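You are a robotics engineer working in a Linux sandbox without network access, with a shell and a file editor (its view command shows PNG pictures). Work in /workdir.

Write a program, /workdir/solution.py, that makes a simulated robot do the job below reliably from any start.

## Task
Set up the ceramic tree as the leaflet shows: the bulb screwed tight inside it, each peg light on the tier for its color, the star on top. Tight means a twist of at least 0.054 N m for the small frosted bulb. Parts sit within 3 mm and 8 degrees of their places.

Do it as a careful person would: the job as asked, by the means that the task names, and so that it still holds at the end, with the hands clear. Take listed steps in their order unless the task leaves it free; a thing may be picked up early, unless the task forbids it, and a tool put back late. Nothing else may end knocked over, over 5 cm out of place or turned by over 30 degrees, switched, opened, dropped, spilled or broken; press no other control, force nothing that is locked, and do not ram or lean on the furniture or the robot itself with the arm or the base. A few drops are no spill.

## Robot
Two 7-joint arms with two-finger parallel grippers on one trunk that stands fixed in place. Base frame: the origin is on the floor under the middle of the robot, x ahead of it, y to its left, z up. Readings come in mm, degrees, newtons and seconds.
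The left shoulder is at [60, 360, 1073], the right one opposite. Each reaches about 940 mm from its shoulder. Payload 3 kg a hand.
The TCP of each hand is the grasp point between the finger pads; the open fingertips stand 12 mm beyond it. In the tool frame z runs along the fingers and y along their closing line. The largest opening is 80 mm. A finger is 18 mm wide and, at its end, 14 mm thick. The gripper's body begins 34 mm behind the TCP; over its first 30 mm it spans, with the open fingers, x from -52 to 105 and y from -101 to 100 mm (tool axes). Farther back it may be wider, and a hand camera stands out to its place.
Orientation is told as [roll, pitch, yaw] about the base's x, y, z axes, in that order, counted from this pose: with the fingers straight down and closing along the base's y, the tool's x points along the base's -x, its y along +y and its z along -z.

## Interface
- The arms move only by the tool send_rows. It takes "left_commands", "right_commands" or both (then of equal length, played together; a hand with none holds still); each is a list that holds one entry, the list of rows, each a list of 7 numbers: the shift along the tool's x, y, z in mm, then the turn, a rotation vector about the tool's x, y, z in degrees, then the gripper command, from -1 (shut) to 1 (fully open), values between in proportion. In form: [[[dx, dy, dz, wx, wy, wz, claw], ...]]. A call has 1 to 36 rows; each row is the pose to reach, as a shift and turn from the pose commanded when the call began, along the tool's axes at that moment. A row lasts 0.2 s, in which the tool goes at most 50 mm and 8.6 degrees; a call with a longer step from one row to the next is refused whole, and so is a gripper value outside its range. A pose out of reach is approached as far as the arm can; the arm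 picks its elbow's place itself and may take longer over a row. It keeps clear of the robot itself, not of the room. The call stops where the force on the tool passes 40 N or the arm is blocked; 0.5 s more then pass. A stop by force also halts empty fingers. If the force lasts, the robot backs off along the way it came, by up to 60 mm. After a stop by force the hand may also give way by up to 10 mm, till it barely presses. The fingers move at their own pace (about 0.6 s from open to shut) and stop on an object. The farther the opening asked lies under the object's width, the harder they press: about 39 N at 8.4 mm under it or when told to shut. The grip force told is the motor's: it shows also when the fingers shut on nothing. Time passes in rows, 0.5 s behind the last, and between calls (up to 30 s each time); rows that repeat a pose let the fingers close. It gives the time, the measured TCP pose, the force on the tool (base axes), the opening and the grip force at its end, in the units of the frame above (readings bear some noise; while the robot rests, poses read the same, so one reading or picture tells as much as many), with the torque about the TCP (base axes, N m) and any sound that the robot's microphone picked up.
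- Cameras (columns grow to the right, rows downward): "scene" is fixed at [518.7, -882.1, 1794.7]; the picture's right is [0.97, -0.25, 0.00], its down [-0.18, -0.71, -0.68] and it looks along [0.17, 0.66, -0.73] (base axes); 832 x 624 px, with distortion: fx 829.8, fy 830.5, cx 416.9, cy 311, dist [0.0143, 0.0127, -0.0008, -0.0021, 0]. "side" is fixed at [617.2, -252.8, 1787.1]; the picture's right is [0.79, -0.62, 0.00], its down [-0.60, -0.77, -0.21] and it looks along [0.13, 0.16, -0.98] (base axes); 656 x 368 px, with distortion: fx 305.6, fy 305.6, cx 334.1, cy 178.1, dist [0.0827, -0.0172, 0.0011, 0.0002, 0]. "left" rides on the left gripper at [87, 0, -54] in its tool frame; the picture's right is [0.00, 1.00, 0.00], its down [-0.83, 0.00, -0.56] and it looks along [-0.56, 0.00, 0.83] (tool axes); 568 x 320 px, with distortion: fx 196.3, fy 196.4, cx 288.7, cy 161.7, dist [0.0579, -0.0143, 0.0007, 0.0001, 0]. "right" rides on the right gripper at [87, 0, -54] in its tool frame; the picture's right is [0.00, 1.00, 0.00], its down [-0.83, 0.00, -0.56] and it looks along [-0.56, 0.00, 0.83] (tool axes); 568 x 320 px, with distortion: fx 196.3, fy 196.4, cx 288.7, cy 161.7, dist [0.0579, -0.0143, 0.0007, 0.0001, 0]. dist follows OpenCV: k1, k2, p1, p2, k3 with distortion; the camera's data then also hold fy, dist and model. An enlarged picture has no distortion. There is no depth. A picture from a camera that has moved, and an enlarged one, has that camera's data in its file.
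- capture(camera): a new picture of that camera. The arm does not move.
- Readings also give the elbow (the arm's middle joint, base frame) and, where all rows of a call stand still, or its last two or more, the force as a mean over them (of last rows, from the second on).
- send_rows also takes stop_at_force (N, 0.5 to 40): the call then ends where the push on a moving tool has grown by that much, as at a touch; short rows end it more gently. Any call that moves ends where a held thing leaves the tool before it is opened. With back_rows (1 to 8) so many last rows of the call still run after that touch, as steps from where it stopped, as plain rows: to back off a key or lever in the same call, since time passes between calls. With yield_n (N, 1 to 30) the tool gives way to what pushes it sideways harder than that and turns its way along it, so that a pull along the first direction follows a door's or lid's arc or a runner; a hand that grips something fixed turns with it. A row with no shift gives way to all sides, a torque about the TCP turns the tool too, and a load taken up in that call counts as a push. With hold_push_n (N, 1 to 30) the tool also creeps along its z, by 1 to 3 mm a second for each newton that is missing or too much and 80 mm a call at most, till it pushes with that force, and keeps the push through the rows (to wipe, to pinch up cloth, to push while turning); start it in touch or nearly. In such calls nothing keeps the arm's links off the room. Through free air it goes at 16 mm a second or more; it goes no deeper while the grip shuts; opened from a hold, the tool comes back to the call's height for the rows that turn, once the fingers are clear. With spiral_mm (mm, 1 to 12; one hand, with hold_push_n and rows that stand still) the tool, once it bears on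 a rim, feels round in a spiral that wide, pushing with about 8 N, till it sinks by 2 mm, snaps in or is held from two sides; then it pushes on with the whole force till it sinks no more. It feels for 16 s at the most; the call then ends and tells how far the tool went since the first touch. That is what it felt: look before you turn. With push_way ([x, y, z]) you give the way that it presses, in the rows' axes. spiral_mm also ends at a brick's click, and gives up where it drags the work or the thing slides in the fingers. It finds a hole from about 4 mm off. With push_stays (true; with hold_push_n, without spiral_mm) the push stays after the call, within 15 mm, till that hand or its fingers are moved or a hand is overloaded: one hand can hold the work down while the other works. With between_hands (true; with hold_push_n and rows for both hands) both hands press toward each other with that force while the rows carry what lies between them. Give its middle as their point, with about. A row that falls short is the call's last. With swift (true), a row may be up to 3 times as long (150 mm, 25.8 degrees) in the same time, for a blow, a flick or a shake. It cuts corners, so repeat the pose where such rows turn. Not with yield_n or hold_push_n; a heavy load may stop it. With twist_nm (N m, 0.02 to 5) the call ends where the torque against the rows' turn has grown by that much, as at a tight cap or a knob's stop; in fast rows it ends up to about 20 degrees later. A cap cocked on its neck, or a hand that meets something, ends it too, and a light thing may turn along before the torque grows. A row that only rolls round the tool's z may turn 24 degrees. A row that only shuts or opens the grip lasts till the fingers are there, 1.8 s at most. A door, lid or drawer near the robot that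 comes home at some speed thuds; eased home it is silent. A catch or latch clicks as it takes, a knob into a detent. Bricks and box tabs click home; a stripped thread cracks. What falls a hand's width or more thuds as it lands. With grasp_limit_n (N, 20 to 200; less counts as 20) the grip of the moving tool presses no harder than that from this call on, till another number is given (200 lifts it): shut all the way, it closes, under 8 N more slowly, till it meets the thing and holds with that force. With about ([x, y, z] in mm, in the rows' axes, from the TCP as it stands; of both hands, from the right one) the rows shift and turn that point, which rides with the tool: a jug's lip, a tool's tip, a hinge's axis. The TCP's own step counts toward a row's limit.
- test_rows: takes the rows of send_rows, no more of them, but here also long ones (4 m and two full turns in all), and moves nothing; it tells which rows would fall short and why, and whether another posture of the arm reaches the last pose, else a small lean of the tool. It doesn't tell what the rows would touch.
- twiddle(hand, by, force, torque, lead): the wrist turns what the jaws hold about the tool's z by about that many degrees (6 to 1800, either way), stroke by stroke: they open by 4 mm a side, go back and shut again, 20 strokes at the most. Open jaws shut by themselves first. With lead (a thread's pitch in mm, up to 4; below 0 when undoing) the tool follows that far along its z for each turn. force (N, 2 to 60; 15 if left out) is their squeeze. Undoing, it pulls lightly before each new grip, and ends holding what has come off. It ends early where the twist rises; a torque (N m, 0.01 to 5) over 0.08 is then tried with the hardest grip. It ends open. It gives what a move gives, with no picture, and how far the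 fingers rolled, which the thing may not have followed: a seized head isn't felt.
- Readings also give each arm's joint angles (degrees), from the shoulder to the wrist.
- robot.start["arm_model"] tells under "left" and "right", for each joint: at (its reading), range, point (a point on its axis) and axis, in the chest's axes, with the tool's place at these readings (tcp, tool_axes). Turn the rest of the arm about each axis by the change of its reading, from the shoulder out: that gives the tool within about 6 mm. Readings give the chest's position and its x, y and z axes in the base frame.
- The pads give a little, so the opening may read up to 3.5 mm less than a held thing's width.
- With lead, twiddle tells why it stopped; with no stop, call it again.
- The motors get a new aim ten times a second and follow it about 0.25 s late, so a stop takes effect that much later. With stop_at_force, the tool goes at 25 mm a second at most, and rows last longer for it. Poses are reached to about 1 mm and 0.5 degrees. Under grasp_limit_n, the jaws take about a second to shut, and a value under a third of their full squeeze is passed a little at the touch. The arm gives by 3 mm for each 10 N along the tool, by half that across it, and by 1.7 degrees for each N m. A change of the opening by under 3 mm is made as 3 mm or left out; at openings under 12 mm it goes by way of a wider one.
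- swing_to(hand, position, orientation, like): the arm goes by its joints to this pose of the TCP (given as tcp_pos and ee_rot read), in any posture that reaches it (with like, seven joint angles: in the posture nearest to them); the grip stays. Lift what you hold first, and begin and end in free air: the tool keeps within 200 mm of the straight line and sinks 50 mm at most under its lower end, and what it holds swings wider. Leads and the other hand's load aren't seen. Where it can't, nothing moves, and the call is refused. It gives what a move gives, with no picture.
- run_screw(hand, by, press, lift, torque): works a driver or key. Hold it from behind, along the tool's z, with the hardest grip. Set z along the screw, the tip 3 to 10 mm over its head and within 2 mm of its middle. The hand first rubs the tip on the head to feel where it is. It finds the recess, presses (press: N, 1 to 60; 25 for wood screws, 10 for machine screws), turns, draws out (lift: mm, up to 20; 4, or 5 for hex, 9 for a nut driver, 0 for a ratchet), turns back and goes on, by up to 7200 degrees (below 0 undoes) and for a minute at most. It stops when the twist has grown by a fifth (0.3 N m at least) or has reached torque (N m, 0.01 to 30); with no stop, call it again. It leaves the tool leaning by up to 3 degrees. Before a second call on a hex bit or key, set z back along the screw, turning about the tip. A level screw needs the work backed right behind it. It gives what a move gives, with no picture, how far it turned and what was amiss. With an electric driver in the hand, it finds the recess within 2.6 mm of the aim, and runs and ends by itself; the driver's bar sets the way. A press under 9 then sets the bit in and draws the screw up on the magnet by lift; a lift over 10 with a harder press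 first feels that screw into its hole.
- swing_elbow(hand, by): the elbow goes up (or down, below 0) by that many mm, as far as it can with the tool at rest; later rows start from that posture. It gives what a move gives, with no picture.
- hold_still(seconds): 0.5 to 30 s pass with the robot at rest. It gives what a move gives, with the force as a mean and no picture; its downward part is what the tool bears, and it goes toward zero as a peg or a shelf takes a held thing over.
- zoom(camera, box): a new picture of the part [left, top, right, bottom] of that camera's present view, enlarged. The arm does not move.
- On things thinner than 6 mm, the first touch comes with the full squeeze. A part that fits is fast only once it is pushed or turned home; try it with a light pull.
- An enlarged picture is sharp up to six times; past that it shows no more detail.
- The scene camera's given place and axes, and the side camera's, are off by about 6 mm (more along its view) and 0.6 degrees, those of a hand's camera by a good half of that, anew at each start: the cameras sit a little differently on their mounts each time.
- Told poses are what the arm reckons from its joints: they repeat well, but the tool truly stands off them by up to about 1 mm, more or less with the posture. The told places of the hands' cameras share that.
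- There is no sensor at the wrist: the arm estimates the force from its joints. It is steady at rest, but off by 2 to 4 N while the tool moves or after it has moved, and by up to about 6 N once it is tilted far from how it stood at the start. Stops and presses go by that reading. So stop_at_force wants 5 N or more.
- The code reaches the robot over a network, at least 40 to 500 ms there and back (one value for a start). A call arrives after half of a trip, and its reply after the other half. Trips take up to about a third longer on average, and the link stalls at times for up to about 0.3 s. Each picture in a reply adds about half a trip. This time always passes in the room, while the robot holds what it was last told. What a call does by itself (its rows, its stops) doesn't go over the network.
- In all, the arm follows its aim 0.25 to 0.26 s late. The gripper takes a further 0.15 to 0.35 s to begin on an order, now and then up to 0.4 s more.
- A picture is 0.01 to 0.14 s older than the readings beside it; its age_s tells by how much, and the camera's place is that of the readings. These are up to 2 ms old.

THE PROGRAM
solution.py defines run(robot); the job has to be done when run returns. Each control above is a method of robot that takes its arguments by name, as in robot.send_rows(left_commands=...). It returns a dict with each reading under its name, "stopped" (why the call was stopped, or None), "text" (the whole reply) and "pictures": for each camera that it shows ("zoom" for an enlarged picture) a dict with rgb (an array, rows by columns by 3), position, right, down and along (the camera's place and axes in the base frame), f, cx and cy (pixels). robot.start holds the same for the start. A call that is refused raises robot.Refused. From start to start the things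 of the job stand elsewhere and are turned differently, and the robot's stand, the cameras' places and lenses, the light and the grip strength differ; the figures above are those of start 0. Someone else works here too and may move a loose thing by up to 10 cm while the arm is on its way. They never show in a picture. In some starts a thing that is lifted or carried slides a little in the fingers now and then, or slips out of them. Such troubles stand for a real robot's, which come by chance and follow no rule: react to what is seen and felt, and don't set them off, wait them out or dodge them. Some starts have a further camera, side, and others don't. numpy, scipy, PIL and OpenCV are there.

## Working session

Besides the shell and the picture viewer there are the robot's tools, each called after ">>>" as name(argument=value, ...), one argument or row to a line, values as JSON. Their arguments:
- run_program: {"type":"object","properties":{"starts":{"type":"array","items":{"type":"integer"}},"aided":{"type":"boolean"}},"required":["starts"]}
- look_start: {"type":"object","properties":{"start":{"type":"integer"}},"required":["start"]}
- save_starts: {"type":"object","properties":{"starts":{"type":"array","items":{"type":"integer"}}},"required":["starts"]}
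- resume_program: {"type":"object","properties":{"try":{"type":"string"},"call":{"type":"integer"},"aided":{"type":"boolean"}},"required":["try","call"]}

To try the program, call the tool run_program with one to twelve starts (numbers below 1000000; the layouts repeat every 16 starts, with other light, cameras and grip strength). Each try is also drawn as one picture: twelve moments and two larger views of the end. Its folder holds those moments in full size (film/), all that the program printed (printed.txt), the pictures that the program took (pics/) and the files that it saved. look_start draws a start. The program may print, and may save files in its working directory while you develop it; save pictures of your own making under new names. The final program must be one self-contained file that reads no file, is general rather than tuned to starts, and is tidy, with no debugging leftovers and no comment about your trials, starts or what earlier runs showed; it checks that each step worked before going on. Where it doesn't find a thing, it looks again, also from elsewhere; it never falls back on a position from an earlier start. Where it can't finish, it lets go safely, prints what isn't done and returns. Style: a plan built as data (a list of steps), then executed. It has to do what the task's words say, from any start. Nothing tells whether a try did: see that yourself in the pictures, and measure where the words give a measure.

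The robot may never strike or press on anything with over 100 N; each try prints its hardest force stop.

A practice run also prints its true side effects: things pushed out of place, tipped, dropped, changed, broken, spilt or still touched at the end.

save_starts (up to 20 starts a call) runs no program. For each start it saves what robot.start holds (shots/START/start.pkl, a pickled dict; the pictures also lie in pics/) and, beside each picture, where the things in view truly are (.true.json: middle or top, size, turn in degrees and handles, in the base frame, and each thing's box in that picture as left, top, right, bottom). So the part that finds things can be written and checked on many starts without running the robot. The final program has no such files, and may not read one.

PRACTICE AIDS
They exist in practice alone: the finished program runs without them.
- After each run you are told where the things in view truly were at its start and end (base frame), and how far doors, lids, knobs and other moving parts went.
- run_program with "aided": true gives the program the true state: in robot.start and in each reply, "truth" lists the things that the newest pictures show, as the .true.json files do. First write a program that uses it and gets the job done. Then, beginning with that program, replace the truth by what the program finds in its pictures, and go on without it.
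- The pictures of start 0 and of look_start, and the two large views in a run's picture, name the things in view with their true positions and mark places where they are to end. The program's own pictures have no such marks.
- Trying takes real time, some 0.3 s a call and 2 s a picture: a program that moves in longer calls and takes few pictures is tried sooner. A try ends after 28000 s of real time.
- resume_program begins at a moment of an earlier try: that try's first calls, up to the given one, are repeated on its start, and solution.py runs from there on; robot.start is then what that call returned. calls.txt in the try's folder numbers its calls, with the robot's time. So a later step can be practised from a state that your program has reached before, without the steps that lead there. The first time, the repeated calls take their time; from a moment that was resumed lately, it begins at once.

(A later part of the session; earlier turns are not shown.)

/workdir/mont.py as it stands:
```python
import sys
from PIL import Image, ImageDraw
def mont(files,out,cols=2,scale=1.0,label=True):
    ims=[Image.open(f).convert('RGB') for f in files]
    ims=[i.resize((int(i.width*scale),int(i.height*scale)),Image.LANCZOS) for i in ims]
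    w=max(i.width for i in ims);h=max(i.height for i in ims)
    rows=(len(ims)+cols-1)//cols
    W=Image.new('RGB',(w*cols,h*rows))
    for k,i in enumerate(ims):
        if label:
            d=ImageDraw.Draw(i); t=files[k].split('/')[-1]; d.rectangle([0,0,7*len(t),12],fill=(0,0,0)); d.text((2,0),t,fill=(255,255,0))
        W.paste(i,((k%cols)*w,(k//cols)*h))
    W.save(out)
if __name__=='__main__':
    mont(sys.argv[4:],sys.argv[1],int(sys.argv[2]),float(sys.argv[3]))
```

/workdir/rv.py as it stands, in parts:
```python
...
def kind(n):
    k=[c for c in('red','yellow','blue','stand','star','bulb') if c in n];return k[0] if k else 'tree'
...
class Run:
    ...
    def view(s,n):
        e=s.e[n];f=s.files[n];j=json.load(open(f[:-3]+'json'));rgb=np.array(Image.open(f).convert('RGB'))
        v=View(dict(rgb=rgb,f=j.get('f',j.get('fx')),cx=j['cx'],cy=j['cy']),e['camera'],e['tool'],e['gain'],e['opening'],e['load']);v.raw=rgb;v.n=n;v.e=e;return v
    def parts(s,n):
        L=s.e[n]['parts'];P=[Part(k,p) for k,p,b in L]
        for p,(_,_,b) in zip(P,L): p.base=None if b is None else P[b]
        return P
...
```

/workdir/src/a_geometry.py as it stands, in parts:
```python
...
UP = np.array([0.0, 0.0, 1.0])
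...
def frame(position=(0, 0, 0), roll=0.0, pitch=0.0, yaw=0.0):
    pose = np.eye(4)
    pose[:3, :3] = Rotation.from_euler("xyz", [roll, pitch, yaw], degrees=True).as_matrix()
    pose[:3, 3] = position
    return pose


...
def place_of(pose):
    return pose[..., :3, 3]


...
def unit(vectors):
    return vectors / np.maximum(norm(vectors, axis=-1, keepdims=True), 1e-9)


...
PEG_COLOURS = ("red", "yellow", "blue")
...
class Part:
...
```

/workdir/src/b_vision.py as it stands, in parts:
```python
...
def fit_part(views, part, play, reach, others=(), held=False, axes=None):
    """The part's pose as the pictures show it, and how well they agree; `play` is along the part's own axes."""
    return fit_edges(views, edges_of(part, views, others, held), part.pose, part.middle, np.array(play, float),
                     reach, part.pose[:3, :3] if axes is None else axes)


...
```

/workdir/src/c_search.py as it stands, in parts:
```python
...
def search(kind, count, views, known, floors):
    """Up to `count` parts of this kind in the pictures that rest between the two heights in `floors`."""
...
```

```bash
cd /workdir; cat > tr.sh <<'EOF'
#!/bin/bash
# show context of troubles
for d in "$@"; do echo "== $d"; grep -B${B:-4} TROUBLE $d/dbg.txt | cut -c1-${W:-210}; tail -1 $d/dbg.txt; done
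EOF
chmod +x tr.sh; ./tr.sh runs/015_start1 runs/015_start8
```

```text
== runs/015_start1
[ 141  295.8]      send_rows r [640.   19.3 814.4] [ 0.  -0.3  9.3] w 21.3 F [ 3.1 -1.5  7.4] Tz -0.06 {'hold_push_n': 7}  
[ 142  296.9]      send_rows r [640.   19.2 814.4] [-0.1 -0.2  6.2] w 21.3 F [ 3.  -3.2  7.3] Tz -0.08 {'hold_push_n': 7}  
[ 143  298.9]      send_rows r [640.   19.2 814.4] [ 0.  -0.2  6.1] w 36.5 F [ 0.7 -0.3  0. ] Tz -0.06   
[ 144  305.6]      send_rows r [635.4  20.5 814.4] [  0.1   0.  150.6] w 36.5 F [-1.  0. -1.] Tz 0.05   
[ 144  305.6] TROUBLE run:1797 | screw_bulb:1733 | tighten:1757 | move:878 the right arm fell short (None)
--
[ 193  385.2]      send_rows r [639.1  19.7 816.3] [ 0.4 -0.5  9.3] w 21.3 F [ 2.8 -1.4  8.1] Tz -0.17 {'hold_push_n': 7}  
[ 194  386.3]      send_rows r [639.1  19.7 816.2] [ 0.4 -0.4  6.4] w 21.3 F [ 4.2 -1.6  8.3] Tz -0.15 {'hold_push_n': 7}  
[ 195  388.4]      send_rows r [639.2  19.6 816.3] [ 0.4 -0.4  6.4] w 36.5 F [1.4 0.5 0.4] Tz -0.14   
[ 196  394.9]      send_rows r [633.8  20.5 812. ] [ -0.4  -0.2 150.2] w 36.5 F [-1.1 -1.  -0.7] Tz 0.09   
[ 196  394.9] TROUBLE run:1797 | screw_bulb:1733 | tighten:1757 | move:878 the right arm fell short (None)
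--
[ 542 1015.9]   fit check_load star [542] q 0.90 moved [-1.  -1.1 -1.1] turn [ 1.  -0.7  1.2] ERR [-0.2 -2.8 -3.9] tilt 1.1/0 yaw 43.4/-137.0
[ 542 1015.9]   fit locate tree [540, 542] q 0.88 moved [ 0.3 -0.1 -0.3] turn [-0.1 -0.3  0. ] ERR [ 1.6  0.5 -1. ] tilt 0.3/0 yaw 42.1/42.0
[ 543 1017.2]      send_rows l [ 638.4   20.8 1022.8] [   0.2   -0.6 -138.2] w 8.0 F [-0.3 -1.   0.5] Tz -0.04   
[ 544 1019.7]      send_rows l [ 640.6   20.8 1016.9] [   0.3   -0.5 -138.1] w 8.0 F [-3.6  2.1 13.6] Tz 0.07   
[ 544 1019.7] TROUBLE run:1797 | <lambda>:1788 | mount:1701 | <genexpr>:1701 | transfer:1608 | put:1562 | move:878 the left arm fell short (None)
--
[ 574 1069.7]      send_rows r [ 636.2   19.5 1009.9] [-0.1 -1.7 42. ] w 8.0 F [1.8 0.9 0. ] Tz 0.18   
[ 575 1071.5]      send_rows r [ 636.4   19.6 1010. ] [-0.1 -1.7 42. ] w 23.9 F [1.2 0.2 0.4] Tz 0.19   
[ 576 1073.6]      send_rows r [ 635.1   18.6 1065. ] [-0.1 -1.7 42. ] w 23.9 F [ 0.   2.3 -1.6] Tz 0.15   
[ 577 1073.6]   fit check_seat star [577] q 0.87 moved [ 1.5  1.6 -3.1] turn [ 1.6 -0.1  0.8] ERR [ 1.5  3.1 -3.8] tilt 1.6/0 yaw 42.7/-138.0
[ 577 1073.6] TROUBLE run:1797 | <lambda>:1788 | mount:1701 | <genexpr>:1701 | transfer:1609 | check_seat:1581 the star part does not rest where it should
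[ 593 1104.0] END real 1243s cpu 22s
== runs/015_start8
[ 114  249.6]      send_rows l [603.   53.7 764.7] [  0.2  -1.3 -15.4] w 10.1 F [-1.2 -0.7  1.2] Tz -0.07   
[ 115  251.8]      send_rows l [603.1  53.8 764.7] [  0.2  -1.3 -15.4] w 21.1 F [-1.  -0.7  1. ] Tz -0.07   
[ 116  254.2]      send_rows l [601.9  53.6 819.5] [  0.2  -1.3 -15.4] w 21.1 F [-0.1 -1.3 -0.7] Tz -0.18   
[ 117  254.2]   fit check_seat bulb [117] q 0.03 moved [2.9 0.9 0.4] turn [-0.3 -0.8  7.7] ERR [  0.3 -10.7   0.8] tilt 90.8/90
[ 117  254.2] TROUBLE run:1797 | <lambda>:1783 | mount:1710 | clear:1690 | <genexpr>:1690 | park:1613 | transfer:1609 | check_seat:1581 the bulb part does not rest where it should
--
[ 200  463.9]      send_rows r [711.5  -1.  813.4] [-0.2 -0.2 -5.8] w 21.4 F [ 3.  -2.4  6.4] Tz 0.11 {'hold_push_n': 7}  
[ 201  465.3]      send_rows r [711.5  -1.1 813.3] [-0.1 -0.2 -9. ] w 21.4 F [ 4.  -3.2  7.9] Tz 0.13 {'hold_push_n': 7}  
[ 202  467.8]      send_rows r [711.6  -0.8 813.4] [-0.1 -0.2 -9.1] w 36.5 F [1.4 0.1 0. ] Tz 0.14   
[ 203  474.8]      send_rows r [707.2   0.9 813.9] [  0.5  -0.1 135. ] w 36.5 F [ 0.2 -0.8 -1.3] Tz 0.06   
[ 203  474.8] TROUBLE run:1797 | screw_bulb:1733 | tighten:1757 | move:878 the right arm fell short (None)
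--
[ 317  718.5]      send_rows l [628.1  43.2 910.2] [ -0.2 -26.3  -2.4] w 11.2 F [-2.8  0.3 -1. ] Tz -0.1   
[ 318  718.5]   fit check_load red [318] q 0.85 moved [-0.8  0.3 -0.5] turn [0.2 1.1 0. ] ERR [4.3 0.  0.2] tilt 0.8/0
[ 318  718.5]   fit locate tree [318] q 0.95 moved [1.5 0.  1.9] turn [0.1 0.  0.1] ERR [ 2.2 -0.2  0.4] tilt 0.2/0 yaw -122.3/-122.0
[ 319  721.5]      send_rows l [637.9  42.9 861.3] [ -1.4 -27.9  -2.2] w 11.2 F [-15.2   6.5  21.1] Tz -0.04   
[ 319  721.5] TROUBLE run:1797 | <lambda>:1787 | mount:1701 | <genexpr>:1701 | transfer:1608 | put:1555 | move:878 the left arm fell short (None)
--
[ 338  762.7]      swing_to r [ 490.1 -449.7 1103.3] [-0.2  0.2  0.2] w 23.5 F [-0.3 -1.9 -1.2] Tz 0.17 {'hand': 'right', 'position': [490.0, -449.9, 1103.2], 'orientation': [0, 0, 0], 'like': [-2.9, -20.2, -8.
[ 339  762.7] MOVE left red seat up [636.9  47.8 840.1] [  0. -26. -45.] -> [641.5  45.2 835.4] [  0.  -26.  -47.7] cost 0.59 skew 0.0 w 11.6
[ 340  767.6]      send_rows l [611.9  72.5 912.8] [  0.1 -26.  -44.9] w 23.2 F [-1.8  1.4 -1.3] Tz 0.03   
[ 341  767.6]   fit locate red [341] q 0.38 moved [-1.  -1.4  5.6] turn [0. 0. 0.] ERR [-0.6 -0.1  3.1] tilt 0.0/18
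[ 341  767.6] TROUBLE run:1797 | <lambda>:1787 | mount:1701 | <genexpr>:1701 | transfer:1601 | pick:1852 | pick:1531 | reach_for:1525 | locate:1492 the red part is not where it was
--
[ 357  803.1]      send_rows r [ 489.8 -449.7 1104.2] [0.1 0.1 0.2] w 23.5 F [-0.3 -0.1 -0.5] Tz -0.01   
[ 358  803.1] MOVE left red seat up [636.5  48.4 842.6] [  0. -26. -45.] -> [641.7  45.4 835.1] [ -0.  -26.  -47.8] cost 0.52 skew 0.0 w 11.6
[ 359  807.9]      send_rows l [611.8  72.5 914.9] [ -0.2 -26.1 -44.9] w 23.2 F [-2.7 -1.1 -0.4] Tz 0.03   
[ 360  807.9]   fit locate red [360] q 0.38 moved [-1.6 -1.2  3.7] turn [0. 0. 0.] ERR [-1.5  0.6  3.7] tilt 0.0/18
[ 360  807.9] TROUBLE run:1797 | <lambda>:1787 | mount:1701 | <genexpr>:1701 | transfer:1601 | pick:1852 | pick:1531 | reach_for:1525 | locate:1492 the red part is not where it was
[ 634 1388.9] END real 1469s cpu 35s
```

View /workdir/runs/015_start1/film.png

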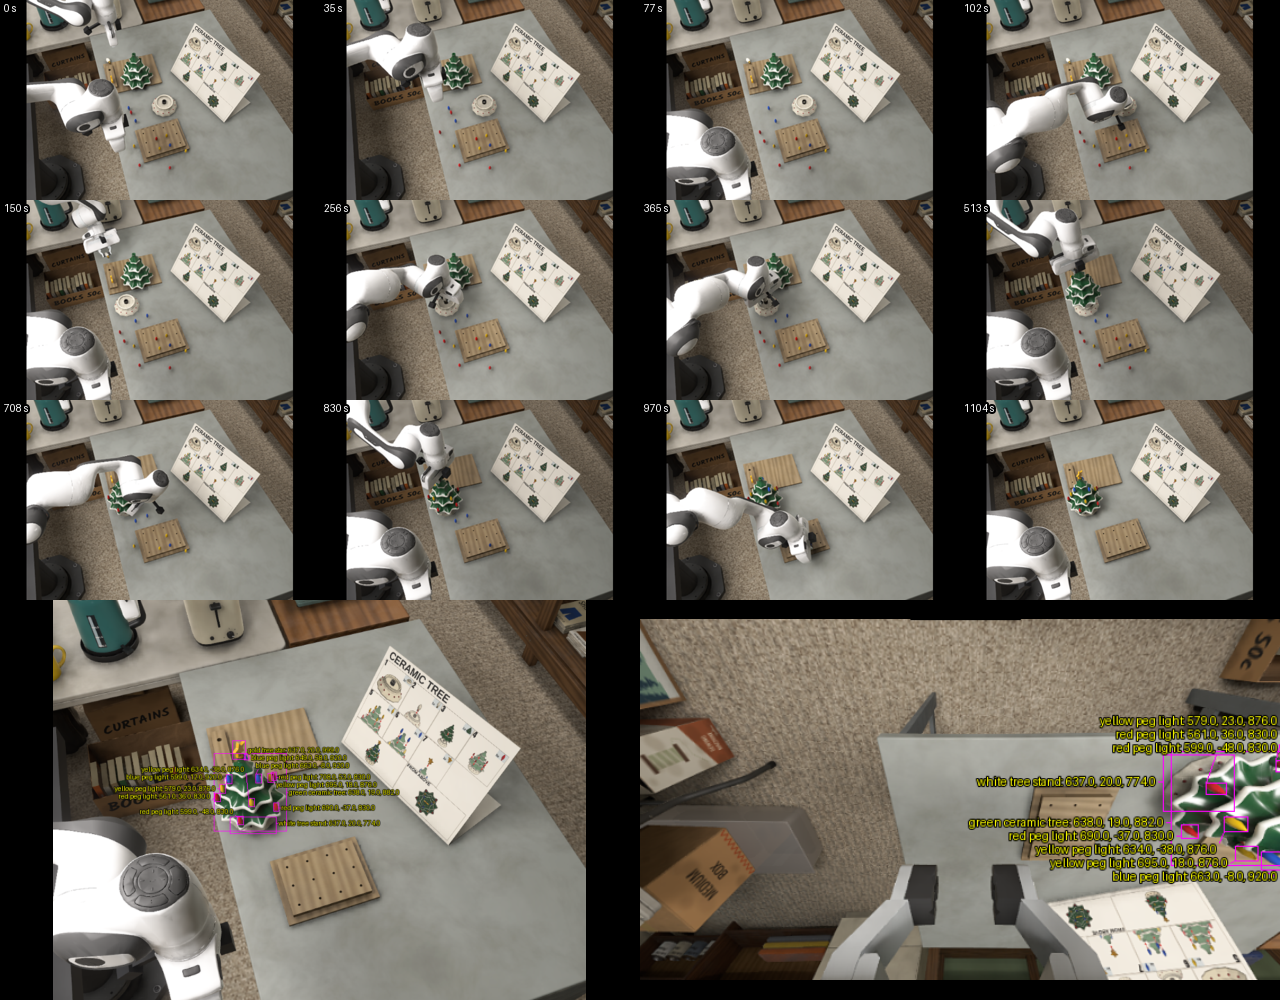

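```bash
cd /workdir && awk '$2+0>=88 && $2+0<=128' runs/015_start1/dbg.txt | cut -c1-230; echo; awk '$2+0>=309 && $2+0<=326' runs/015_start8/dbg.txt | cut -c1-200
```

```text
[  88  167.8]      send_rows l [597.6  -6.1 862.2] [  0.1 -51.1  30.4] w 34.2 F [ 1.2 -1.3 -0.4] Tz -0.04   
[  89  167.8]   fit check_seat bulb [89] q 0.95 moved [ 1.5  0.9 -3.5] turn [-0.1  0.6  0. ] ERR [-0.6 -1.4 -1. ] tilt 0.6/0
[  90  173.2]      send_rows l [ 488.4  449.2 1106. ] [0.4 0.  0.2] w 34.2 F [-0.3 -1.5 -0.1] Tz 0.07   
[  91  178.2]      swing_to l [ 489.9  450.2 1103.3] [-0.1  0.  -0.2] w 34.2 F [ 0.5 -1.6  0. ] Tz 0.04 {'hand': 'left', 'position': [490.0, 450.2, 1103.2], 'orientation': [0, 0, 0], 'like': [-2.8, -20.4, -8.3, 135.1, -3.2, 65.1, 
[  92  185.1]      send_rows r [639.3  17.7 908.8] [ -0.1  -0.5 149.5] w 34.2 F [-0.4  0.2 -0.1] Tz -0.06   
[  93  185.1]   fit locate bulb [93] q 0.82 moved [ 0.8  1.7 -2.7] turn [0. 0. 0.] ERR [-1.2 -0.6 -0.2] tilt 0.0/0
[  94  187.2]      send_rows r [638.8  20.  849.5] [ -0.2  -0.  150. ] w 34.2 F [ 0.6  0.4 -2. ] Tz 0.13   
[  95  187.2]   fit locate bulb [93, 95] q 0.89 moved [-0.4  0.4 -0.9] turn [0. 0. 0.] ERR [-1.6 -0.1 -1.1] tilt 0.0/0
[  96  189.3]      send_rows r [638.3  19.9 824.2] [ -0.1   0.  150.5] w 34.2 F [ 1.4  0.5 -0.8] Tz -0.01   
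[  97  229.2]      twiddle r [638.8  18.1 821.2] [-0.1  0.  84.7] w 34.2 F [-1.4 -2.2 -1. ] Tz -0.01 {'hand': 'right', 'by': 605.3165787746435, 'force': 12, 'lead': 2.6}  
[  97  229.2] {'stopped': None, 'clock': 229.2, 'fingers rolled': 605.0, 'strokes': 5, 'pictures': {}}
[  98  232.8]      send_rows r [638.3  20.  820.9] [ -0.3   0.1 150.2] w 37.2 F [ 0.7 -0.6 -0.4] Tz 0.12   
[  99  234.1]      send_rows r [638.2  20.  819.8] [ -0.3   0.1 150.7] w 37.2 F [ 0.9  0.2 -0.3] Tz 0.14   
[ 100  235.2]      send_rows r [637.9  19.6 819.4] [  0.2  -0.2 147.9] w 37.2 F [ 1.8  1.1 -2.3] Tz 0.08   
[ 101  236.2]      send_rows r [638.3  19.7 820.1] [  0.   -0.2 144.7] w 37.2 F [ 0.7  0.9 -1.8] Tz 0.04   
[ 102  237.3]      send_rows r [638.3  19.6 819.9] [  0.   -0.1 141.9] w 37.2 F [-0.2  0.7 -0.4] Tz -0.02   
[ 103  238.4]      send_rows r [638.4  19.5 819.8] [  0.   -0.1 138.6] w 37.2 F [-0.5  0.7  0.6] Tz -0.1   
[ 104  239.5]      send_rows r [638.   19.8 820.2] [  0.   -0.1 136. ] w 37.2 F [-0.4  0.3 -0.9] Tz -0.1   
[ 105  240.5]      send_rows r [638.2  19.6 819.7] [  0.   -0.2 132.7] w 37.2 F [ 0.1 -0.1 -0.4] Tz -0.09   
[ 106  241.6]      send_rows r [638.1  20.1 819.5] [  0.1  -0.2 130. ] w 37.2 F [ 0.2 -0.6 -1. ] Tz 0.0   
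[ 107  242.7]      send_rows r [638.1  20.  819.8] [  0.1  -0.2 126.6] w 37.2 F [-0.3  0.  -0.6] Tz 0.06   
[ 108  243.8]      send_rows r [638.1  20.  819.8] [  0.1  -0.2 123.8] w 37.2 F [-0.3  1.1  0. ] Tz -0.1   
[ 109  244.8]      send_rows r [638.4  19.6 819.7] [  0.1  -0.2 120.6] w 37.2 F [0.2 0.4 0.8] Tz -0.12   
[ 110  245.9]      send_rows r [638.2  19.9 819.7] [  0.1  -0.2 117.8] w 37.2 F [0.  0.3 0.3] Tz -0.01   
[ 111  247.0]      send_rows r [637.8  20.3 819.5] [  0.1  -0.2 114.8] w 37.2 F [1.  0.5 0.1] Tz 0.02   
[ 112  249.4]      send_rows r [638.7  19.7 820.1] [  0.    0.  150.3] w 37.2 F [ 0.5 -1.1 -1.9] Tz 0.0   
[ 113  251.5]      send_rows r [638.5  19.4 820.2] [  0.    0.  150.3] w 21.3 F [ 0.4 -1.3 -1.6] Tz 0.0 {'grasp_limit_n': 20}  
[ 114  255.8]      send_rows r [639.5  19.7 819.3] [-0.2 -0.1 42.3] w 21.3 F [-1.5 -1.6  5.7] Tz 0.03 {'hold_push_n': 7}  
[ 115  256.9]      send_rows r [639.6  19.7 819.3] [-0.1 -0.3 39.4] w 21.3 F [-2.2 -0.1  6.6] Tz 0.02 {'hold_push_n': 7}  
[ 116  257.9]      send_rows r [639.6  19.7 819.3] [ 0.  -0.4 36.5] w 21.3 F [-2.3  0.2  7. ] Tz 0.04 {'hold_push_n': 7}  
[ 117  259.0]      send_rows r [639.6  19.7 819.2] [-0.2 -0.4 33.6] w 21.3 F [1.2 0.9 5.2] Tz -0.08 {'hold_push_n': 7}  
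[ 118  260.1]      send_rows r [639.7  19.7 819.2] [ 0.1 -0.4 30.6] w 21.3 F [-0.3  0.2  6.8] Tz 0.0 {'hold_push_n': 7}  
[ 119  261.1]      send_rows r [639.8  19.8 819.1] [-0.1 -0.3 27.4] w 21.3 F [-0.3  0.6  7.8] Tz -0.09 {'hold_push_n': 7}  
[ 120  262.2]      send_rows r [639.9  19.6 819.1] [ 0.1 -0.3 24.4] w 21.3 F [1.2 0.  5.2] Tz -0.05 {'hold_push_n': 7}  
[ 121  263.3]      send_rows r [639.8  19.7 819. ] [-0.1 -0.4 21.7] w 21.3 F [ 0.6 -1.7  6.6] Tz 0.0 {'hold_push_n': 7}  
[ 122  264.4]      send_rows r [639.9  19.7 819. ] [ 0.  -0.4 18.7] w 21.3 F [-1.8 -3.6  7.7] Tz 0.01 {'hold_push_n': 7}  
[ 123  265.4]      send_rows r [640.   19.7 818.9] [-0.1 -0.3 15.5] w 21.3 F [-1.3 -3.2  8.5] Tz 0.05 {'hold_push_n': 7}  
[ 124  266.5]      send_rows r [639.9  19.6 818.9] [ 0.  -0.3 12.4] w 21.3 F [-0.4 -2.1  6. ] Tz -0.01 {'hold_push_n': 7}  
[ 125  267.6]      send_rows r [639.9  19.6 818.9] [ 0.1 -0.4  9.6] w 21.3 F [ 0.2 -1.9  6.4] Tz -0.04 {'hold_push_n': 7}  
[ 126  268.6]      send_rows r [639.9  19.6 818.8] [ 0.1 -0.2  6.6] w 21.3 F [ 0.7 -1.3  8.3] Tz -0.06 {'hold_push_n': 7}  
[ 127  270.9]      send_rows r [640.   19.6 818.9] [ 0.1 -0.1  6.7] w 36.1 F [ 1.2 -0.3  0.4] Tz -0.05   
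[ 128  277.4]      send_rows r [637.1  20.2 815.8] [  0.2  -0.1 150. ] w 36.1 F [ 0.6  0.8 -1.6] Tz 0.02   

[ 309  698.3] MOVE left red seat up [608.6 -68.2 776. ] [  0. -26.   0.] -> [638.8  42.7 834.1] [ -0.3 -26.2  -2.3] cost 0.76 skew 0.0 w 11.6
[ 310  704.2]      send_rows l [572.9 -68.3 846.9] [  0.1 -25.9   0. ] w 23.5 F [-3.2  0.6  0. ] Tz -0.07   
[ 311  704.2]   fit locate red [311] q 0.97 moved [ 1.8 -0.1  1.2] turn [0. 0. 0.] ERR [ 1.4 -0.3  1.8] tilt 0.0/0
[ 312  707.0]      send_rows l [598.4 -68.1 799.1] [  0.1 -25.9  -0.1] w 23.5 F [-3.  -0.1  1. ] Tz -0.04   
[ 313  707.0]   fit locate red [311, 313] q 0.98 moved [ 2.5  0.  -1.4] turn [0. 0. 0.] ERR [ 3.8 -0.3  0.4] tilt 0.0/0
[ 314  710.1]      send_rows l [612.6 -68.  775.3] [  0.1 -25.9   0. ] w 23.5 F [-3.6 -2.7 -2. ] Tz 0.16   
[ 315  712.6]      send_rows l [612.5 -68.1 775.3] [  0.1 -25.9  -0.1] w 11.2 F [-3.7 -2.6 -1.9] Tz 0.17 {'grasp_limit_n': 20}  
[ 316  715.4]      send_rows l [612.2 -67.8 821.5] [  0.1 -25.9   0. ] w 11.2 F [-4.4 -0.5 -0.3] Tz -0.1   
[ 317  718.5]      send_rows l [628.1  43.2 910.2] [ -0.2 -26.3  -2.4] w 11.2 F [-2.8  0.3 -1. ] Tz -0.1   
[ 318  718.5]   fit check_load red [318] q 0.85 moved [-0.8  0.3 -0.5] turn [0.2 1.1 0. ] ERR [4.3 0.  0.2] tilt 0.8/0
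[ 318  718.5]   fit locate tree [318] q 0.95 moved [1.5 0.  1.9] turn [0.1 0.  0.1] ERR [ 2.2 -0.2  0.4] tilt 0.2/0 yaw -122.3/-122.0
[ 319  721.5]      send_rows l [637.9  42.9 861.3] [ -1.4 -27.9  -2.2] w 11.2 F [-15.2   6.5  21.1] Tz -0.04   
[ 319  721.5] TROUBLE run:1797 | <lambda>:1787 | mount:1701 | <genexpr>:1701 | transfer:1608 | put:1555 | move:878 the left arm fell short (None)
[ 320  723.4]      send_rows l [640.6  43.1 865.1] [ -0.4 -27.1  -2.3] w 11.2 F [-2.8 -1.4 -3. ] Tz 0.07   
[ 321  725.4]      send_rows l [640.6  43.  865.2] [ -0.4 -27.1  -2.3] w 23.2 F [-2.8 -1.5 -3.1] Tz 0.08   
[ 322  727.6]      send_rows l [624.3  43.5 896.8] [ -0.4 -27.1  -2.3] w 23.2 F [-2.5 -0.3 -1.9] Tz -0.13   
[ 323  731.4]      send_rows l [ 598.9  329.3 1100.6] [0.2 0.1 0.1] w 23.2 F [-2.4  0.4 -1.3] Tz -0.05   
[ 325  735.1]      send_rows l [ 600.3  110.4 1100.2] [-0.2 -0.2  0.3] w 23.2 F [-3.6  0.6  1.1] Tz -0.01   
```

```bash
cd /workdir && cat > st.py <<'EOF'
import re,sys,glob,numpy as np,collections
np.set_printoptions(precision=1,suppress=True,linewidth=200)
for d in sys.argv[1:]:
    print('==',d);cur=None
    def out():
        if cur and cur.get('m'): print(cur['m'],'|',*cur['f'],'| F',cur.get('F',''),cur.get('T',''))
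    for l in open(d+'/dbg.txt'):
        n=int(l[1:5]) if l[0]=='[' else 0
        if 'MOVE' in l:
            out();w=l.split('MOVE')[1].split();o=re.findall(r'\[([^\]]*)\]',l.split('MOVE')[1]);cur=dict(m=f"{n:3d} {w[0][0]} {w[1][:4]:4s} {w[2]} {w[3][0]} {float(o[3].split()[1]):3.0f}",f=[],Fm=0)
        elif cur and ' fit ' in l:
            w=l.split('fit')[1].split();e=re.search(r'ERR \[([^\]]*)\]',l);q=re.search(r'q (\S+)',l).group(1)
            tag={'locate':'L','check_load':'H','check_seat':'S'}.get(w[0],w[0][:3])+(w[1][0] if w[0]=='locate' else '')
            if w[1]=='stand' and w[0]=='locate' and float(q)<.5: continue
            cur['f'].append(tag+q[1:]+'('+','.join('%.1f'%float(x) for x in e.group(1).split())+')' if e else tag+q)
        elif cur and 'send_rows' in l:
            F=np.array(re.search(r'F \[([^\]]*)\]',l).group(1).split(),float)
            if np.linalg.norm(F)>cur['Fm']: cur['Fm']=np.linalg.norm(F);cur['F']='%.0f'%cur['Fm']
        elif cur and 'TROUBLE' in l: cur['T']='TROUBLE';out();cur=None
    out()
EOF
python st.py runs/015_start1 runs/015_start8 | cut -c1-260
```

```text
== runs/015_start1
 25 l red  park u -26 | Lr.98(1.2,0.4,0.7) Lr.96(1.4,-0.7,0.0) H.88(1.2,-0.2,-0.8) S.00(0.6,-0.1,0.5) | F 3 
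 41 r blue park u -20 | Lb.96(-0.4,-0.9,1.1) Lb.91(-0.5,0.2,0.1) H.92(-0.8,0.8,-0.7) S.96(-0.7,0.2,0.8) | F 4 
 56 r stan park u -22 | Ls.88(0.8,0.9,-0.2) Ls.88(0.8,0.9,-0.2) Ls.88(0.8,0.9,-0.2) Ls.51(3.2,2.6,-2.1) Ls.88(0.8,0.9,-0.2) Ls.82(0.8,0.9,-0.4) Ls.81(0.8,0.9,-0.4) Ls.82(0.8,0.9,-0.4) Ls.63(1.7,1.5,-0.4) Ls.56(1.9,1.6,-0.5) H.87(0.8,0.8,-0.2) S.86(0.3,0.3,-0.2
 73 l bulb seat l -53 | Lb.84(1.3,-2.5,3.0) Lb.90(1.2,-2.6,3.6) H.86(-1.8,-2.1,-2.5) Ls.94(1.0,-0.5,-0.3) Ls.94(1.0,-0.5,-0.3) Ls.94(1.0,-0.5,-0.3) Ls.94(1.0,-0.5,-0.3) Ls.94(1.0,-0.5,-0.3) H.79(-1.4,-1.4,-2.4) Ls.80(-2.0,-2.3,2.1) Ls.80(-2.0,-2.3,2.1) Ls.80(-
254 l tree seat u   0 | Lt.97(0.5,1.2,0.1) Lt.98(0.9,0.7,-1.7) H.00(1.4,1.9,-0.9) S.98(2.3,2.2,-0.2) | F 6 
270 r red  seat u -26 | Lr.96(-0.6,1.6,0.3) Lr.94(-0.5,2.4,-0.3) H.00(-0.1,1.7,-0.3) Lt.95(0.3,2.5,-0.3) H.87(-0.5,1.0,-0.0) Lt.89(0.4,2.0,-1.3) S.00(-0.6,-0.0,1.3) | F 3 
288 l red  seat u -26 | Lr.00(0.6,-0.2,0.8) Lr.94(1.3,-1.4,-0.1) H.00(1.1,-0.9,-0.3) Lt.94(1.8,1.0,-0.7) H.89(0.9,0.6,-0.1) Lt.90(1.8,0.9,-0.8) S.00(1.3,0.7,1.2) | F 3 
307 r red  seat u -26 | Lr.87(-0.3,0.6,0.5) Lr.86(-0.4,1.0,0.2) H.95(-0.4,1.0,-0.7) Lt.93(0.2,1.8,-0.6) H.83(-0.7,0.3,-0.6) Lt.92(0.2,1.7,-0.8) S.96(-0.2,-0.1,1.0) | F 3 
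324 r red  seat u -26 | Lr.85(-0.1,0.3,0.7) Lr.73(0.6,1.6,-0.3) H.99(1.5,-0.6,-0.4) Lt.00(1.9,0.7,0.1) H.84(0.7,0.5,-0.1) Lt.96(1.6,0.7,-0.1) S.00(-0.0,0.2,1.6) | F 3 
341 r tree seat u   0 | Lt.97(-0.4,1.4,-0.9) Lt.98(-0.6,1.8,-2.4) H.98(2.2,0.5,-2.1) S.99(1.2,0.8,-0.3) | F 7 
356 r red  seat u -26 | Lr.91(-0.2,0.3,0.8) Lr.81(-0.4,1.4,0.2) H.99(-0.8,0.8,-0.1) Lt.91(0.1,0.4,-0.3) H.88(-0.0,-0.3,0.0) Lt.89(0.2,0.3,-1.0) S.00(0.1,-0.7,1.3) | F 2 
375 l yell seat u -26 | Ly.00(0.6,-0.4,0.1) Ly.83(0.7,-0.4,-0.0) H.97(1.2,-0.1,-0.3) Lt.94(2.6,-0.4,-0.5) H.88(0.9,0.6,-0.4) Lt.93(2.4,-0.2,-1.1) S.00(0.8,0.8,1.0) | F 3 
394 r yell seat u -26 | Ly.87(-0.0,-1.7,1.8) Ly.87(-0.7,0.8,0.1) H.99(-0.6,0.9,-0.6) Lt.95(-0.2,0.8,-0.3) H.84(-0.5,0.2,0.1) Lt.91(-0.1,0.7,-1.0) S.00(-0.6,-0.2,1.1) | F 3 
411 r yell seat u -26 | Ly.87(-0.7,-0.9,1.2) Ly.76(0.8,0.6,-0.1) H.81(0.5,0.2,-0.4) Lt.99(2.0,0.3,-0.2) H.71(0.3,0.4,0.0) Lt.92(1.7,-0.1,-1.2) S.96(0.6,-0.2,0.7) | F 4 
430 l tree seat u   0 | Lt.97(1.6,0.2,-0.3) Lt.98(1.8,-0.1,-1.3) H.00(2.8,-1.0,-1.4) S.97(2.4,-1.2,-0.6) | F 6 
446 r yell seat u -26 | Ly.70(0.8,0.8,0.1) Ly.70(0.5,0.6,0.4) H.96(-0.3,0.7,-0.3) Lt.00(-0.5,-0.5,-0.6) H.73(-0.7,-0.0,-0.6) Lt.96(-0.5,-0.7,-0.8) S.99(-0.2,-0.3,0.8) | F 3 
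463 r blue seat u -26 | Lb.82(0.1,1.0,0.4) Lb.81(0.3,2.3,-0.3) H.90(1.3,1.4,0.0) Lt.98(1.2,-0.6,-0.4) H.72(0.9,0.5,-0.2) Lt.99(1.1,-0.6,-1.1) S.94(1.0,0.5,0.6) | F 3 
480 r tree seat u   0 | Lt.95(-1.1,-1.8,-0.8) Lt.97(-1.4,-1.7,-1.9) H.98(-0.6,0.9,-1.4) S.99(-0.6,2.1,0.2) | F 7 
495 r blue seat u -20 | Lb.96(-1.0,0.7,0.9) Lb.94(-2.1,2.3,-0.7) H.74(-1.1,0.4,-1.1) Lt.98(-2.1,2.0,-0.9) H.85(-0.6,0.4,-0.9) Lt.94(-2.4,2.1,-1.4) S.00(-0.5,0.3,0.9) | F 3 
512 r blue seat u -26 | Lb.95(0.3,-0.4,2.1) Lb.92(3.9,-1.5,-0.4) H.88(2.9,0.6,-0.2) Lt.97(0.5,1.8,-0.2) H.80(1.4,-0.3,-0.4) Lt.98(0.8,1.7,-0.9) S.00(0.8,0.1,0.9) | F 3 
531 l star seat u  -0 | Ls.89(1.5,-2.9,-5.1) Ls.84(1.5,-1.3,-1.8) H.89(0.9,-1.7,-2.6) Lt.88(1.4,0.6,-0.6) H.90(-0.2,-2.8,-3.9) Lt.88(1.6,0.5,-1.0) | F 14 TROUBLE
561 r star seat u   0 | Ls.87(2.1,2.3,-4.5) Ls.82(1.5,1.6,-3.0) H.87(1.7,2.1,-3.2) Lt.80(-0.7,2.0,0.9) H.91(1.9,2.6,-3.9) Lt.79(-1.0,2.4,-0.5) S.87(1.5,3.1,-3.8) | F 3 TROUBLE
== runs/015_start8
 25 l red  park u -26 | Lr.96(-0.3,-0.6,2.3) Lr.85(-1.9,0.2,3.4) H.79(-0.3,0.4,1.2) S.95(0.1,0.0,2.1) | F 6 
 40 l blue park u -26 | Lb.97(-0.3,-0.8,1.6) Lb.94(1.1,-1.5,0.8) H.94(-0.3,-0.2,1.7) S.99(-0.6,-0.8,1.8) | F 5 
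 56 r red  park u   0 | Lr.80(-1.2,-0.8,2.2) Lr.81(-0.0,-0.1,0.1) H.00(-0.9,0.1,0.4) S.89(-0.4,-0.6,1.4) | F 2 
 71 r blue park u   0 | Lb.80(0.2,0.4,-0.4) Lb.78(0.3,0.4,-0.5) H.92(0.1,0.4,0.3) S.75(-0.6,-0.7,1.7) | F 2 
 86 r stan park u -38 | Ls.81(0.9,-0.2,-0.1) Ls.80(0.9,-0.2,-0.1) Ls.80(0.9,-0.2,-0.1) Ls.81(0.9,-0.2,-0.1) Ls.78(1.0,-0.2,-0.2) Ls.62(0.8,-0.2,0.1) Ls.64(0.8,-0.2,0.1) Ls.63(0.8,-0.2,0.1) Ls.60(0.7,-0.2,0.2) Ls.60(0.8,-0.2,0.1) H.52(0.8,1.6,0.2) S.78(0.4,1.3,
103 l bulb park l   0 | Lb.81(2.0,1.1,-0.2) Lb.83(2.4,1.1,-1.0) H.76(1.6,-0.1,-0.6) S.03(0.3,-10.7,0.8) | F 5 TROUBLE
133 r bulb seat l -45 | Lb.97(0.8,-0.3,1.2) Lb.96(1.0,-0.4,1.0) H.93(0.4,-0.2,-0.8) Ls.00(-0.5,1.1,0.3) Ls.00(-0.5,1.1,0.3) Ls.00(-0.5,1.1,0.3) Ls.00(-0.5,1.1,0.3) Ls.00(-0.5,1.1,0.3) H.86(0.2,-1.4,-0.9) Ls.86(0.0,-1.3,2.2) Ls.86(0.0,-1.3,2.2) Ls.86(0.0,-1.3,2
259 r yell park u   0 | Ly.83(-1.4,-1.4,2.2) Ly.85(-0.2,-0.8,0.4) H.99(-0.5,-0.2,0.3) S.91(-0.7,-0.5,1.2) | F 3 
275 l tree seat u   0 | Lt.99(0.5,-1.4,-0.7) Lt.98(0.5,-1.4,-0.7) H.99(-0.9,-0.8,-1.3) S.97(-1.2,-1.2,-1.2) | F 7 
291 r red  seat u -20 | Lr.00(0.1,-0.9,1.0) Lr.97(-0.2,0.2,0.2) H.97(0.2,0.2,-0.5) Lt.90(0.8,-0.3,-1.1) H.82(-0.5,0.4,-0.4) Lt.88(0.7,-0.2,-1.4) S.00(0.0,-1.0,1.2) | F 2 
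309 l red  seat u -26 | Lr.97(1.4,-0.3,1.8) Lr.98(3.8,-0.3,0.4) H.85(4.3,0.0,0.2) Lt.95(2.2,-0.2,0.4) | F 27 TROUBLE
339 l red  seat u -26 | Lr.38(-0.6,-0.1,3.1) | F 3 TROUBLE
358 l red  seat u -26 | Lr.38(-1.5,0.6,3.7) | F 3 TROUBLE
376 r red  seat l -26 | Lr.78(-2.8,1.4,1.8) Lr.77(2.4,-0.5,0.5) H.95(1.1,-0.2,-0.3) Lt.95(1.0,-1.3,-0.6) H.85(1.2,-1.0,0.4) Lt.94(1.4,-1.4,-0.4) S.00(-0.1,-0.3,1.0) | F 2 
393 r red  seat u -26 | Lr.91(0.8,0.0,0.4) Lr.88(0.2,0.1,0.7) H.82(1.3,-0.1,0.0) Lt.99(1.4,-1.2,-0.7) H.74(1.3,-0.0,-0.2) Lt.98(1.6,-1.1,-0.8) S.00(0.6,-0.3,0.8) | F 2 
411 l red  seat u -26 | Lr.86(2.3,-0.5,1.0) Lr.78(2.7,-0.5,0.8) H.94(-1.9,-2.7,0.1) Lt.91(-1.0,-1.5,0.4) H.84(-1.9,-1.6,-0.1) Lt.89(-1.1,-1.9,-0.3) S.97(-1.7,-0.5,1.7) | F 4 
430 r tree seat u   0 | Lt.99(1.2,-1.7,0.0) Lt.00(1.2,-1.8,0.2) H.98(0.2,-2.1,-0.9) S.99(-0.4,-2.4,-0.7) | F 7 
445 r red  seat u -26 | Lr.85(0.4,0.3,0.4) Lr.77(0.2,-0.2,0.7) H.98(0.1,0.1,0.5) Lt.88(-0.2,-1.3,-0.7) H.83(0.2,0.3,-0.4) Lt.85(-0.3,-1.0,-1.3) S.97(0.3,-0.4,1.1) | F 3 
462 r yell seat u -26 | Ly.89(-0.9,-0.6,1.3) Ly.73(1.1,1.2,-0.1) H.70(0.3,0.3,-0.2) Lt.98(0.0,-1.5,-0.8) H.70(0.5,0.2,0.4) Lt.99(-0.1,-1.5,-0.6) S.94(0.4,-0.0,0.5) | F 2 
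479 r yell seat u -26 | Ly.85(-0.2,-0.8,1.0) Ly.71(-0.1,-0.2,0.5) H.91(-0.2,0.2,-0.4) Lt.96(-0.5,-1.4,-0.9) H.82(-0.4,-0.8,0.3) Lt.93(-0.4,-1.5,-0.4) S.99(0.5,-0.5,1.3) | F 3 
497 l yell seat u -26 | Ly.95(-0.0,-2.8,0.7) Ly.92(0.1,-2.8,0.9) H.93(0.2,-0.9,1.0) Lt.95(-0.4,-2.6,0.6) H.87(-0.3,-0.5,0.1) Lt.95(-0.6,-2.5,-0.2) S.00(-0.4,-0.8,1.5) | F 5 
516 r tree seat u   0 | Lt.98(1.1,-1.8,0.2) Lt.98(1.2,-1.9,0.7) H.98(-1.2,0.6,0.3) S.00(-1.2,0.4,-0.5) | F 6 
531 r yell seat u -26 | Ly.87(0.1,0.3,0.4) Ly.81(0.1,0.6,0.4) H.84(-0.4,0.0,0.1) Lt.97(-1.1,0.8,-0.5) H.87(0.2,0.2,-0.5) Lt.91(-1.1,1.0,-0.8) S.96(0.6,-0.3,1.1) | F 2 
549 l blue seat u -26 | Lb.84(-2.5,-1.0,1.3) Lb.78(-2.1,0.0,1.9) H.92(-1.8,-0.6,0.7) Lt.93(-2.9,-0.1,0.3) H.73(-1.4,-0.6,0.7) Lt.82(-2.9,-0.4,0.1) S.98(-2.0,-1.2,1.4) | F 5 
567 r blue seat u -26 | Lb.89(0.3,-0.7,1.0) Lb.83(0.2,0.5,0.4) H.81(1.7,0.1,-0.5) Lt.99(-0.2,0.3,-0.3) H.73(1.0,0.5,-0.4) Lt.99(0.0,0.4,-0.5) S.94(0.4,-0.8,1.0) | F 3 
584 r tree seat u   0 | Lt.99(-0.5,-0.6,-0.2) Lt.99(-0.5,-1.0,1.0) H.94(-0.4,0.1,0.1) S.00(-0.6,0.3,-0.2) | F 7 
599 r blue seat u -26 | Lb.86(-0.6,-0.9,1.0) Lb.86(-0.5,-0.2,0.6) H.95(-0.6,0.2,-0.6) Lt.90(-0.7,1.0,-0.7) H.80(-0.6,0.4,-0.4) Lt.85(-0.7,1.3,-0.7) S.00(0.0,-0.0,0.8) | F 2 
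616 r star seat u -15 | Ls.91(1.1,3.6,-3.1) Ls.74(0.7,0.7,-0.9) H.78(1.8,0.8,-1.4) Lt.96(-0.3,0.7,-0.6) H.83(2.0,0.6,-0.8) Lt.98(-0.4,0.7,-0.1) S.94(1.0,0.2,-0.7) | F 2 
```

```bash
cd /workdir && cat > t26.py <<'EOF'
exec(open('rv.py').read().split("if __name__")[0])
import re,collections
def moves(R):
    out=[]
    for l in open(R.dir+'/dbg.txt'):
        if 'MOVE' in l: w=l.split('MOVE')[1].split();out.append(dict(hand=w[0],kind=w[1],seat=w[2]=='seat',up=w[3]=='up',fits=[],lean=float(re.findall(r'\[([^\]]*)\]',l.split('MOVE')[1])[1].split()[1])))
        elif ' fit ' in l and out:
            w=l.split(' fit ')[1].split();f=(w[0],w[1],eval(re.search(r'\[[\d, ]*\]',l.split(' fit ')[1]).group(0)))
            if f not in out[-1]['fits']: out[-1]['fits'].append(f)
    return out
def truth(R,n,k,near):
    T=[t for t in R.e[n]['truth'] if kind(t['name'])==k];return min(T,key=lambda t:norm(near-t['centre']))
if __name__=='__main__':
  for r in sys.argv[1:]:
    R=Run(r);A=collections.defaultdict(list)
    for h,(a,b) in R.d['mounts'].items(): d=b@inv(a);print(r,h,place_of(b)-place_of(a),Rotation.from_matrix(d[:3,:3]).as_rotvec(degrees=True).round(2))
    for m in moves(R):
        if m['kind'] not in PEG_COLOURS or not m['up'] or m['lean']>-19 or len(m['fits'])<3: continue
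        n1,n2=m['fits'][1][2];n3=m['fits'][2][2][0];P=R.parts(n3);peg=P[R.e[n3]['held']]
        for tag,n in(('far',n1),('near',n2),('hand',n3)):
            v=R.view(n);Q=R.parts(n);p=Q[R.e[n3]['held']] if tag!='hand' else Part(m['kind'],v.tool@v.e['grasp'])
            t=truth(R,n,m['kind'],p.middle);c=np.array(t['centre'],float);c[2]=np.mean(t['foot_top_z'])*2/3+c[2]/3;p.pose=frame(c-19.5*UP)
            pose,q=fit_part([v],p,(5,5,5,0,0,0),3,Q if tag!='hand' else (),tag=='hand');e=place_of(pose)-place_of(p.pose)
            s=unit(p.middle-v.eye);ax=np.array([v.tool[:3,1],np.cross(s,v.tool[:3,1]),s]);A[m['hand'],tag].append(np.r_[ax@e,q])
    for k,v in sorted(A.items()): v=np.array(v);print(' ',k,len(v),'lat,vert,depth mean',v.mean(0).round(2),'sd',v.std(0).round(2),v[:,2])
EOF
python t26.py 015_start1 015_start8; python rv.py 015_start8 311,313,318,341 1 red
```

```text
015_start1 left [ 3.6 -0.9 -1.9] [-0.  0.  0.]
015_start1 right [-5.   0.5  3. ] [-0.2  0.1  0.1]
  ('left', 'far') 3 lat,vert,depth mean [0.5 0.3 0.  1. ] sd [0.5 0.2 0.2 0. ] [-0.2 -0.1  0.3]
  ('left', 'hand') 3 lat,vert,depth mean [ 0.9 -0.2  0.9  0.9] sd [0.2 0.3 0.4 0. ] [1.  1.5 0.4]
  ('left', 'near') 3 lat,vert,depth mean [0.3 0.1 3.1 0.8] sd [0.1 0.1 3.4 0.1] [7.9 1.2 0.3]
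  ('right', 'far') 11 lat,vert,depth mean [ 0.2  0.6 -0.1  0.9] sd [0.3 0.4 1.2 0.1] [-1.3  2.   1.5 -1.  -0.7 -1.7 -1.8  0.9  0.8  0.6 -0.3]
  ('right', 'hand') 11 lat,vert,depth mean [ 0.  -0.1  0.8  0.9] sd [0.3 0.2 0.8 0.1] [ 1.3  1.   0.5  1.2  1.   0.5 -0.4 -0.7  1.6  0.3  2.4]
  ('right', 'near') 11 lat,vert,depth mean [0.3 0.1 0.4 0.8] sd [0.3 0.2 1.1 0.1] [-0.4  1.3  1.9 -0.6 -0.1 -0.4 -1.8  1.   1.5  1.2  0.8]
015_start8 left [ 2.4 -1.9 -0.6] [-0.  -0.   0.1]
015_start8 right [-1.9  2.5  8.8] [-0.3 -0.   0.2]
  ('left', 'far') 6 lat,vert,depth mean [-1.   1.7  0.9  0.9] sd [0.6 0.2 2.  0.1] [-2.5 -0.6  1.1  3.   3.3  1.2]
  ('left', 'hand') 6 lat,vert,depth mean [-0.6  0.7  0.8  0.9] sd [0.9 0.3 1.7 0.1] [ 0.2 -2.3  3.4  2.   0.6  0.8]
  ('left', 'near') 6 lat,vert,depth mean [-0.9  1.5  0.3  0.9] sd [0.5 0.5 1.6 0.1] [-3.2  0.   1.6  1.6  0.8  0.9]
  ('right', 'far') 8 lat,vert,depth mean [ 0.1  0.2 -0.5  0.9] sd [0.3 0.1 0.9 0.1] [-1.4  0.2  1.  -1.4 -0.9  0.9 -0.8 -1.1]
  ('right', 'hand') 8 lat,vert,depth mean [-0.1 -0.1  0.4  0.8] sd [0.4 0.1 0.8 0.1] [ 0.1  1.2  0.6  0.2 -0.5 -0.6  1.6  0.9]
  ('right', 'near') 8 lat,vert,depth mean [0.1 0.3 0.7 0.8] sd [0.2 0.2 0.8 0.1] [ 0.1  1.4  1.9  0.  -0.6  1.6  0.7  0.3]
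```

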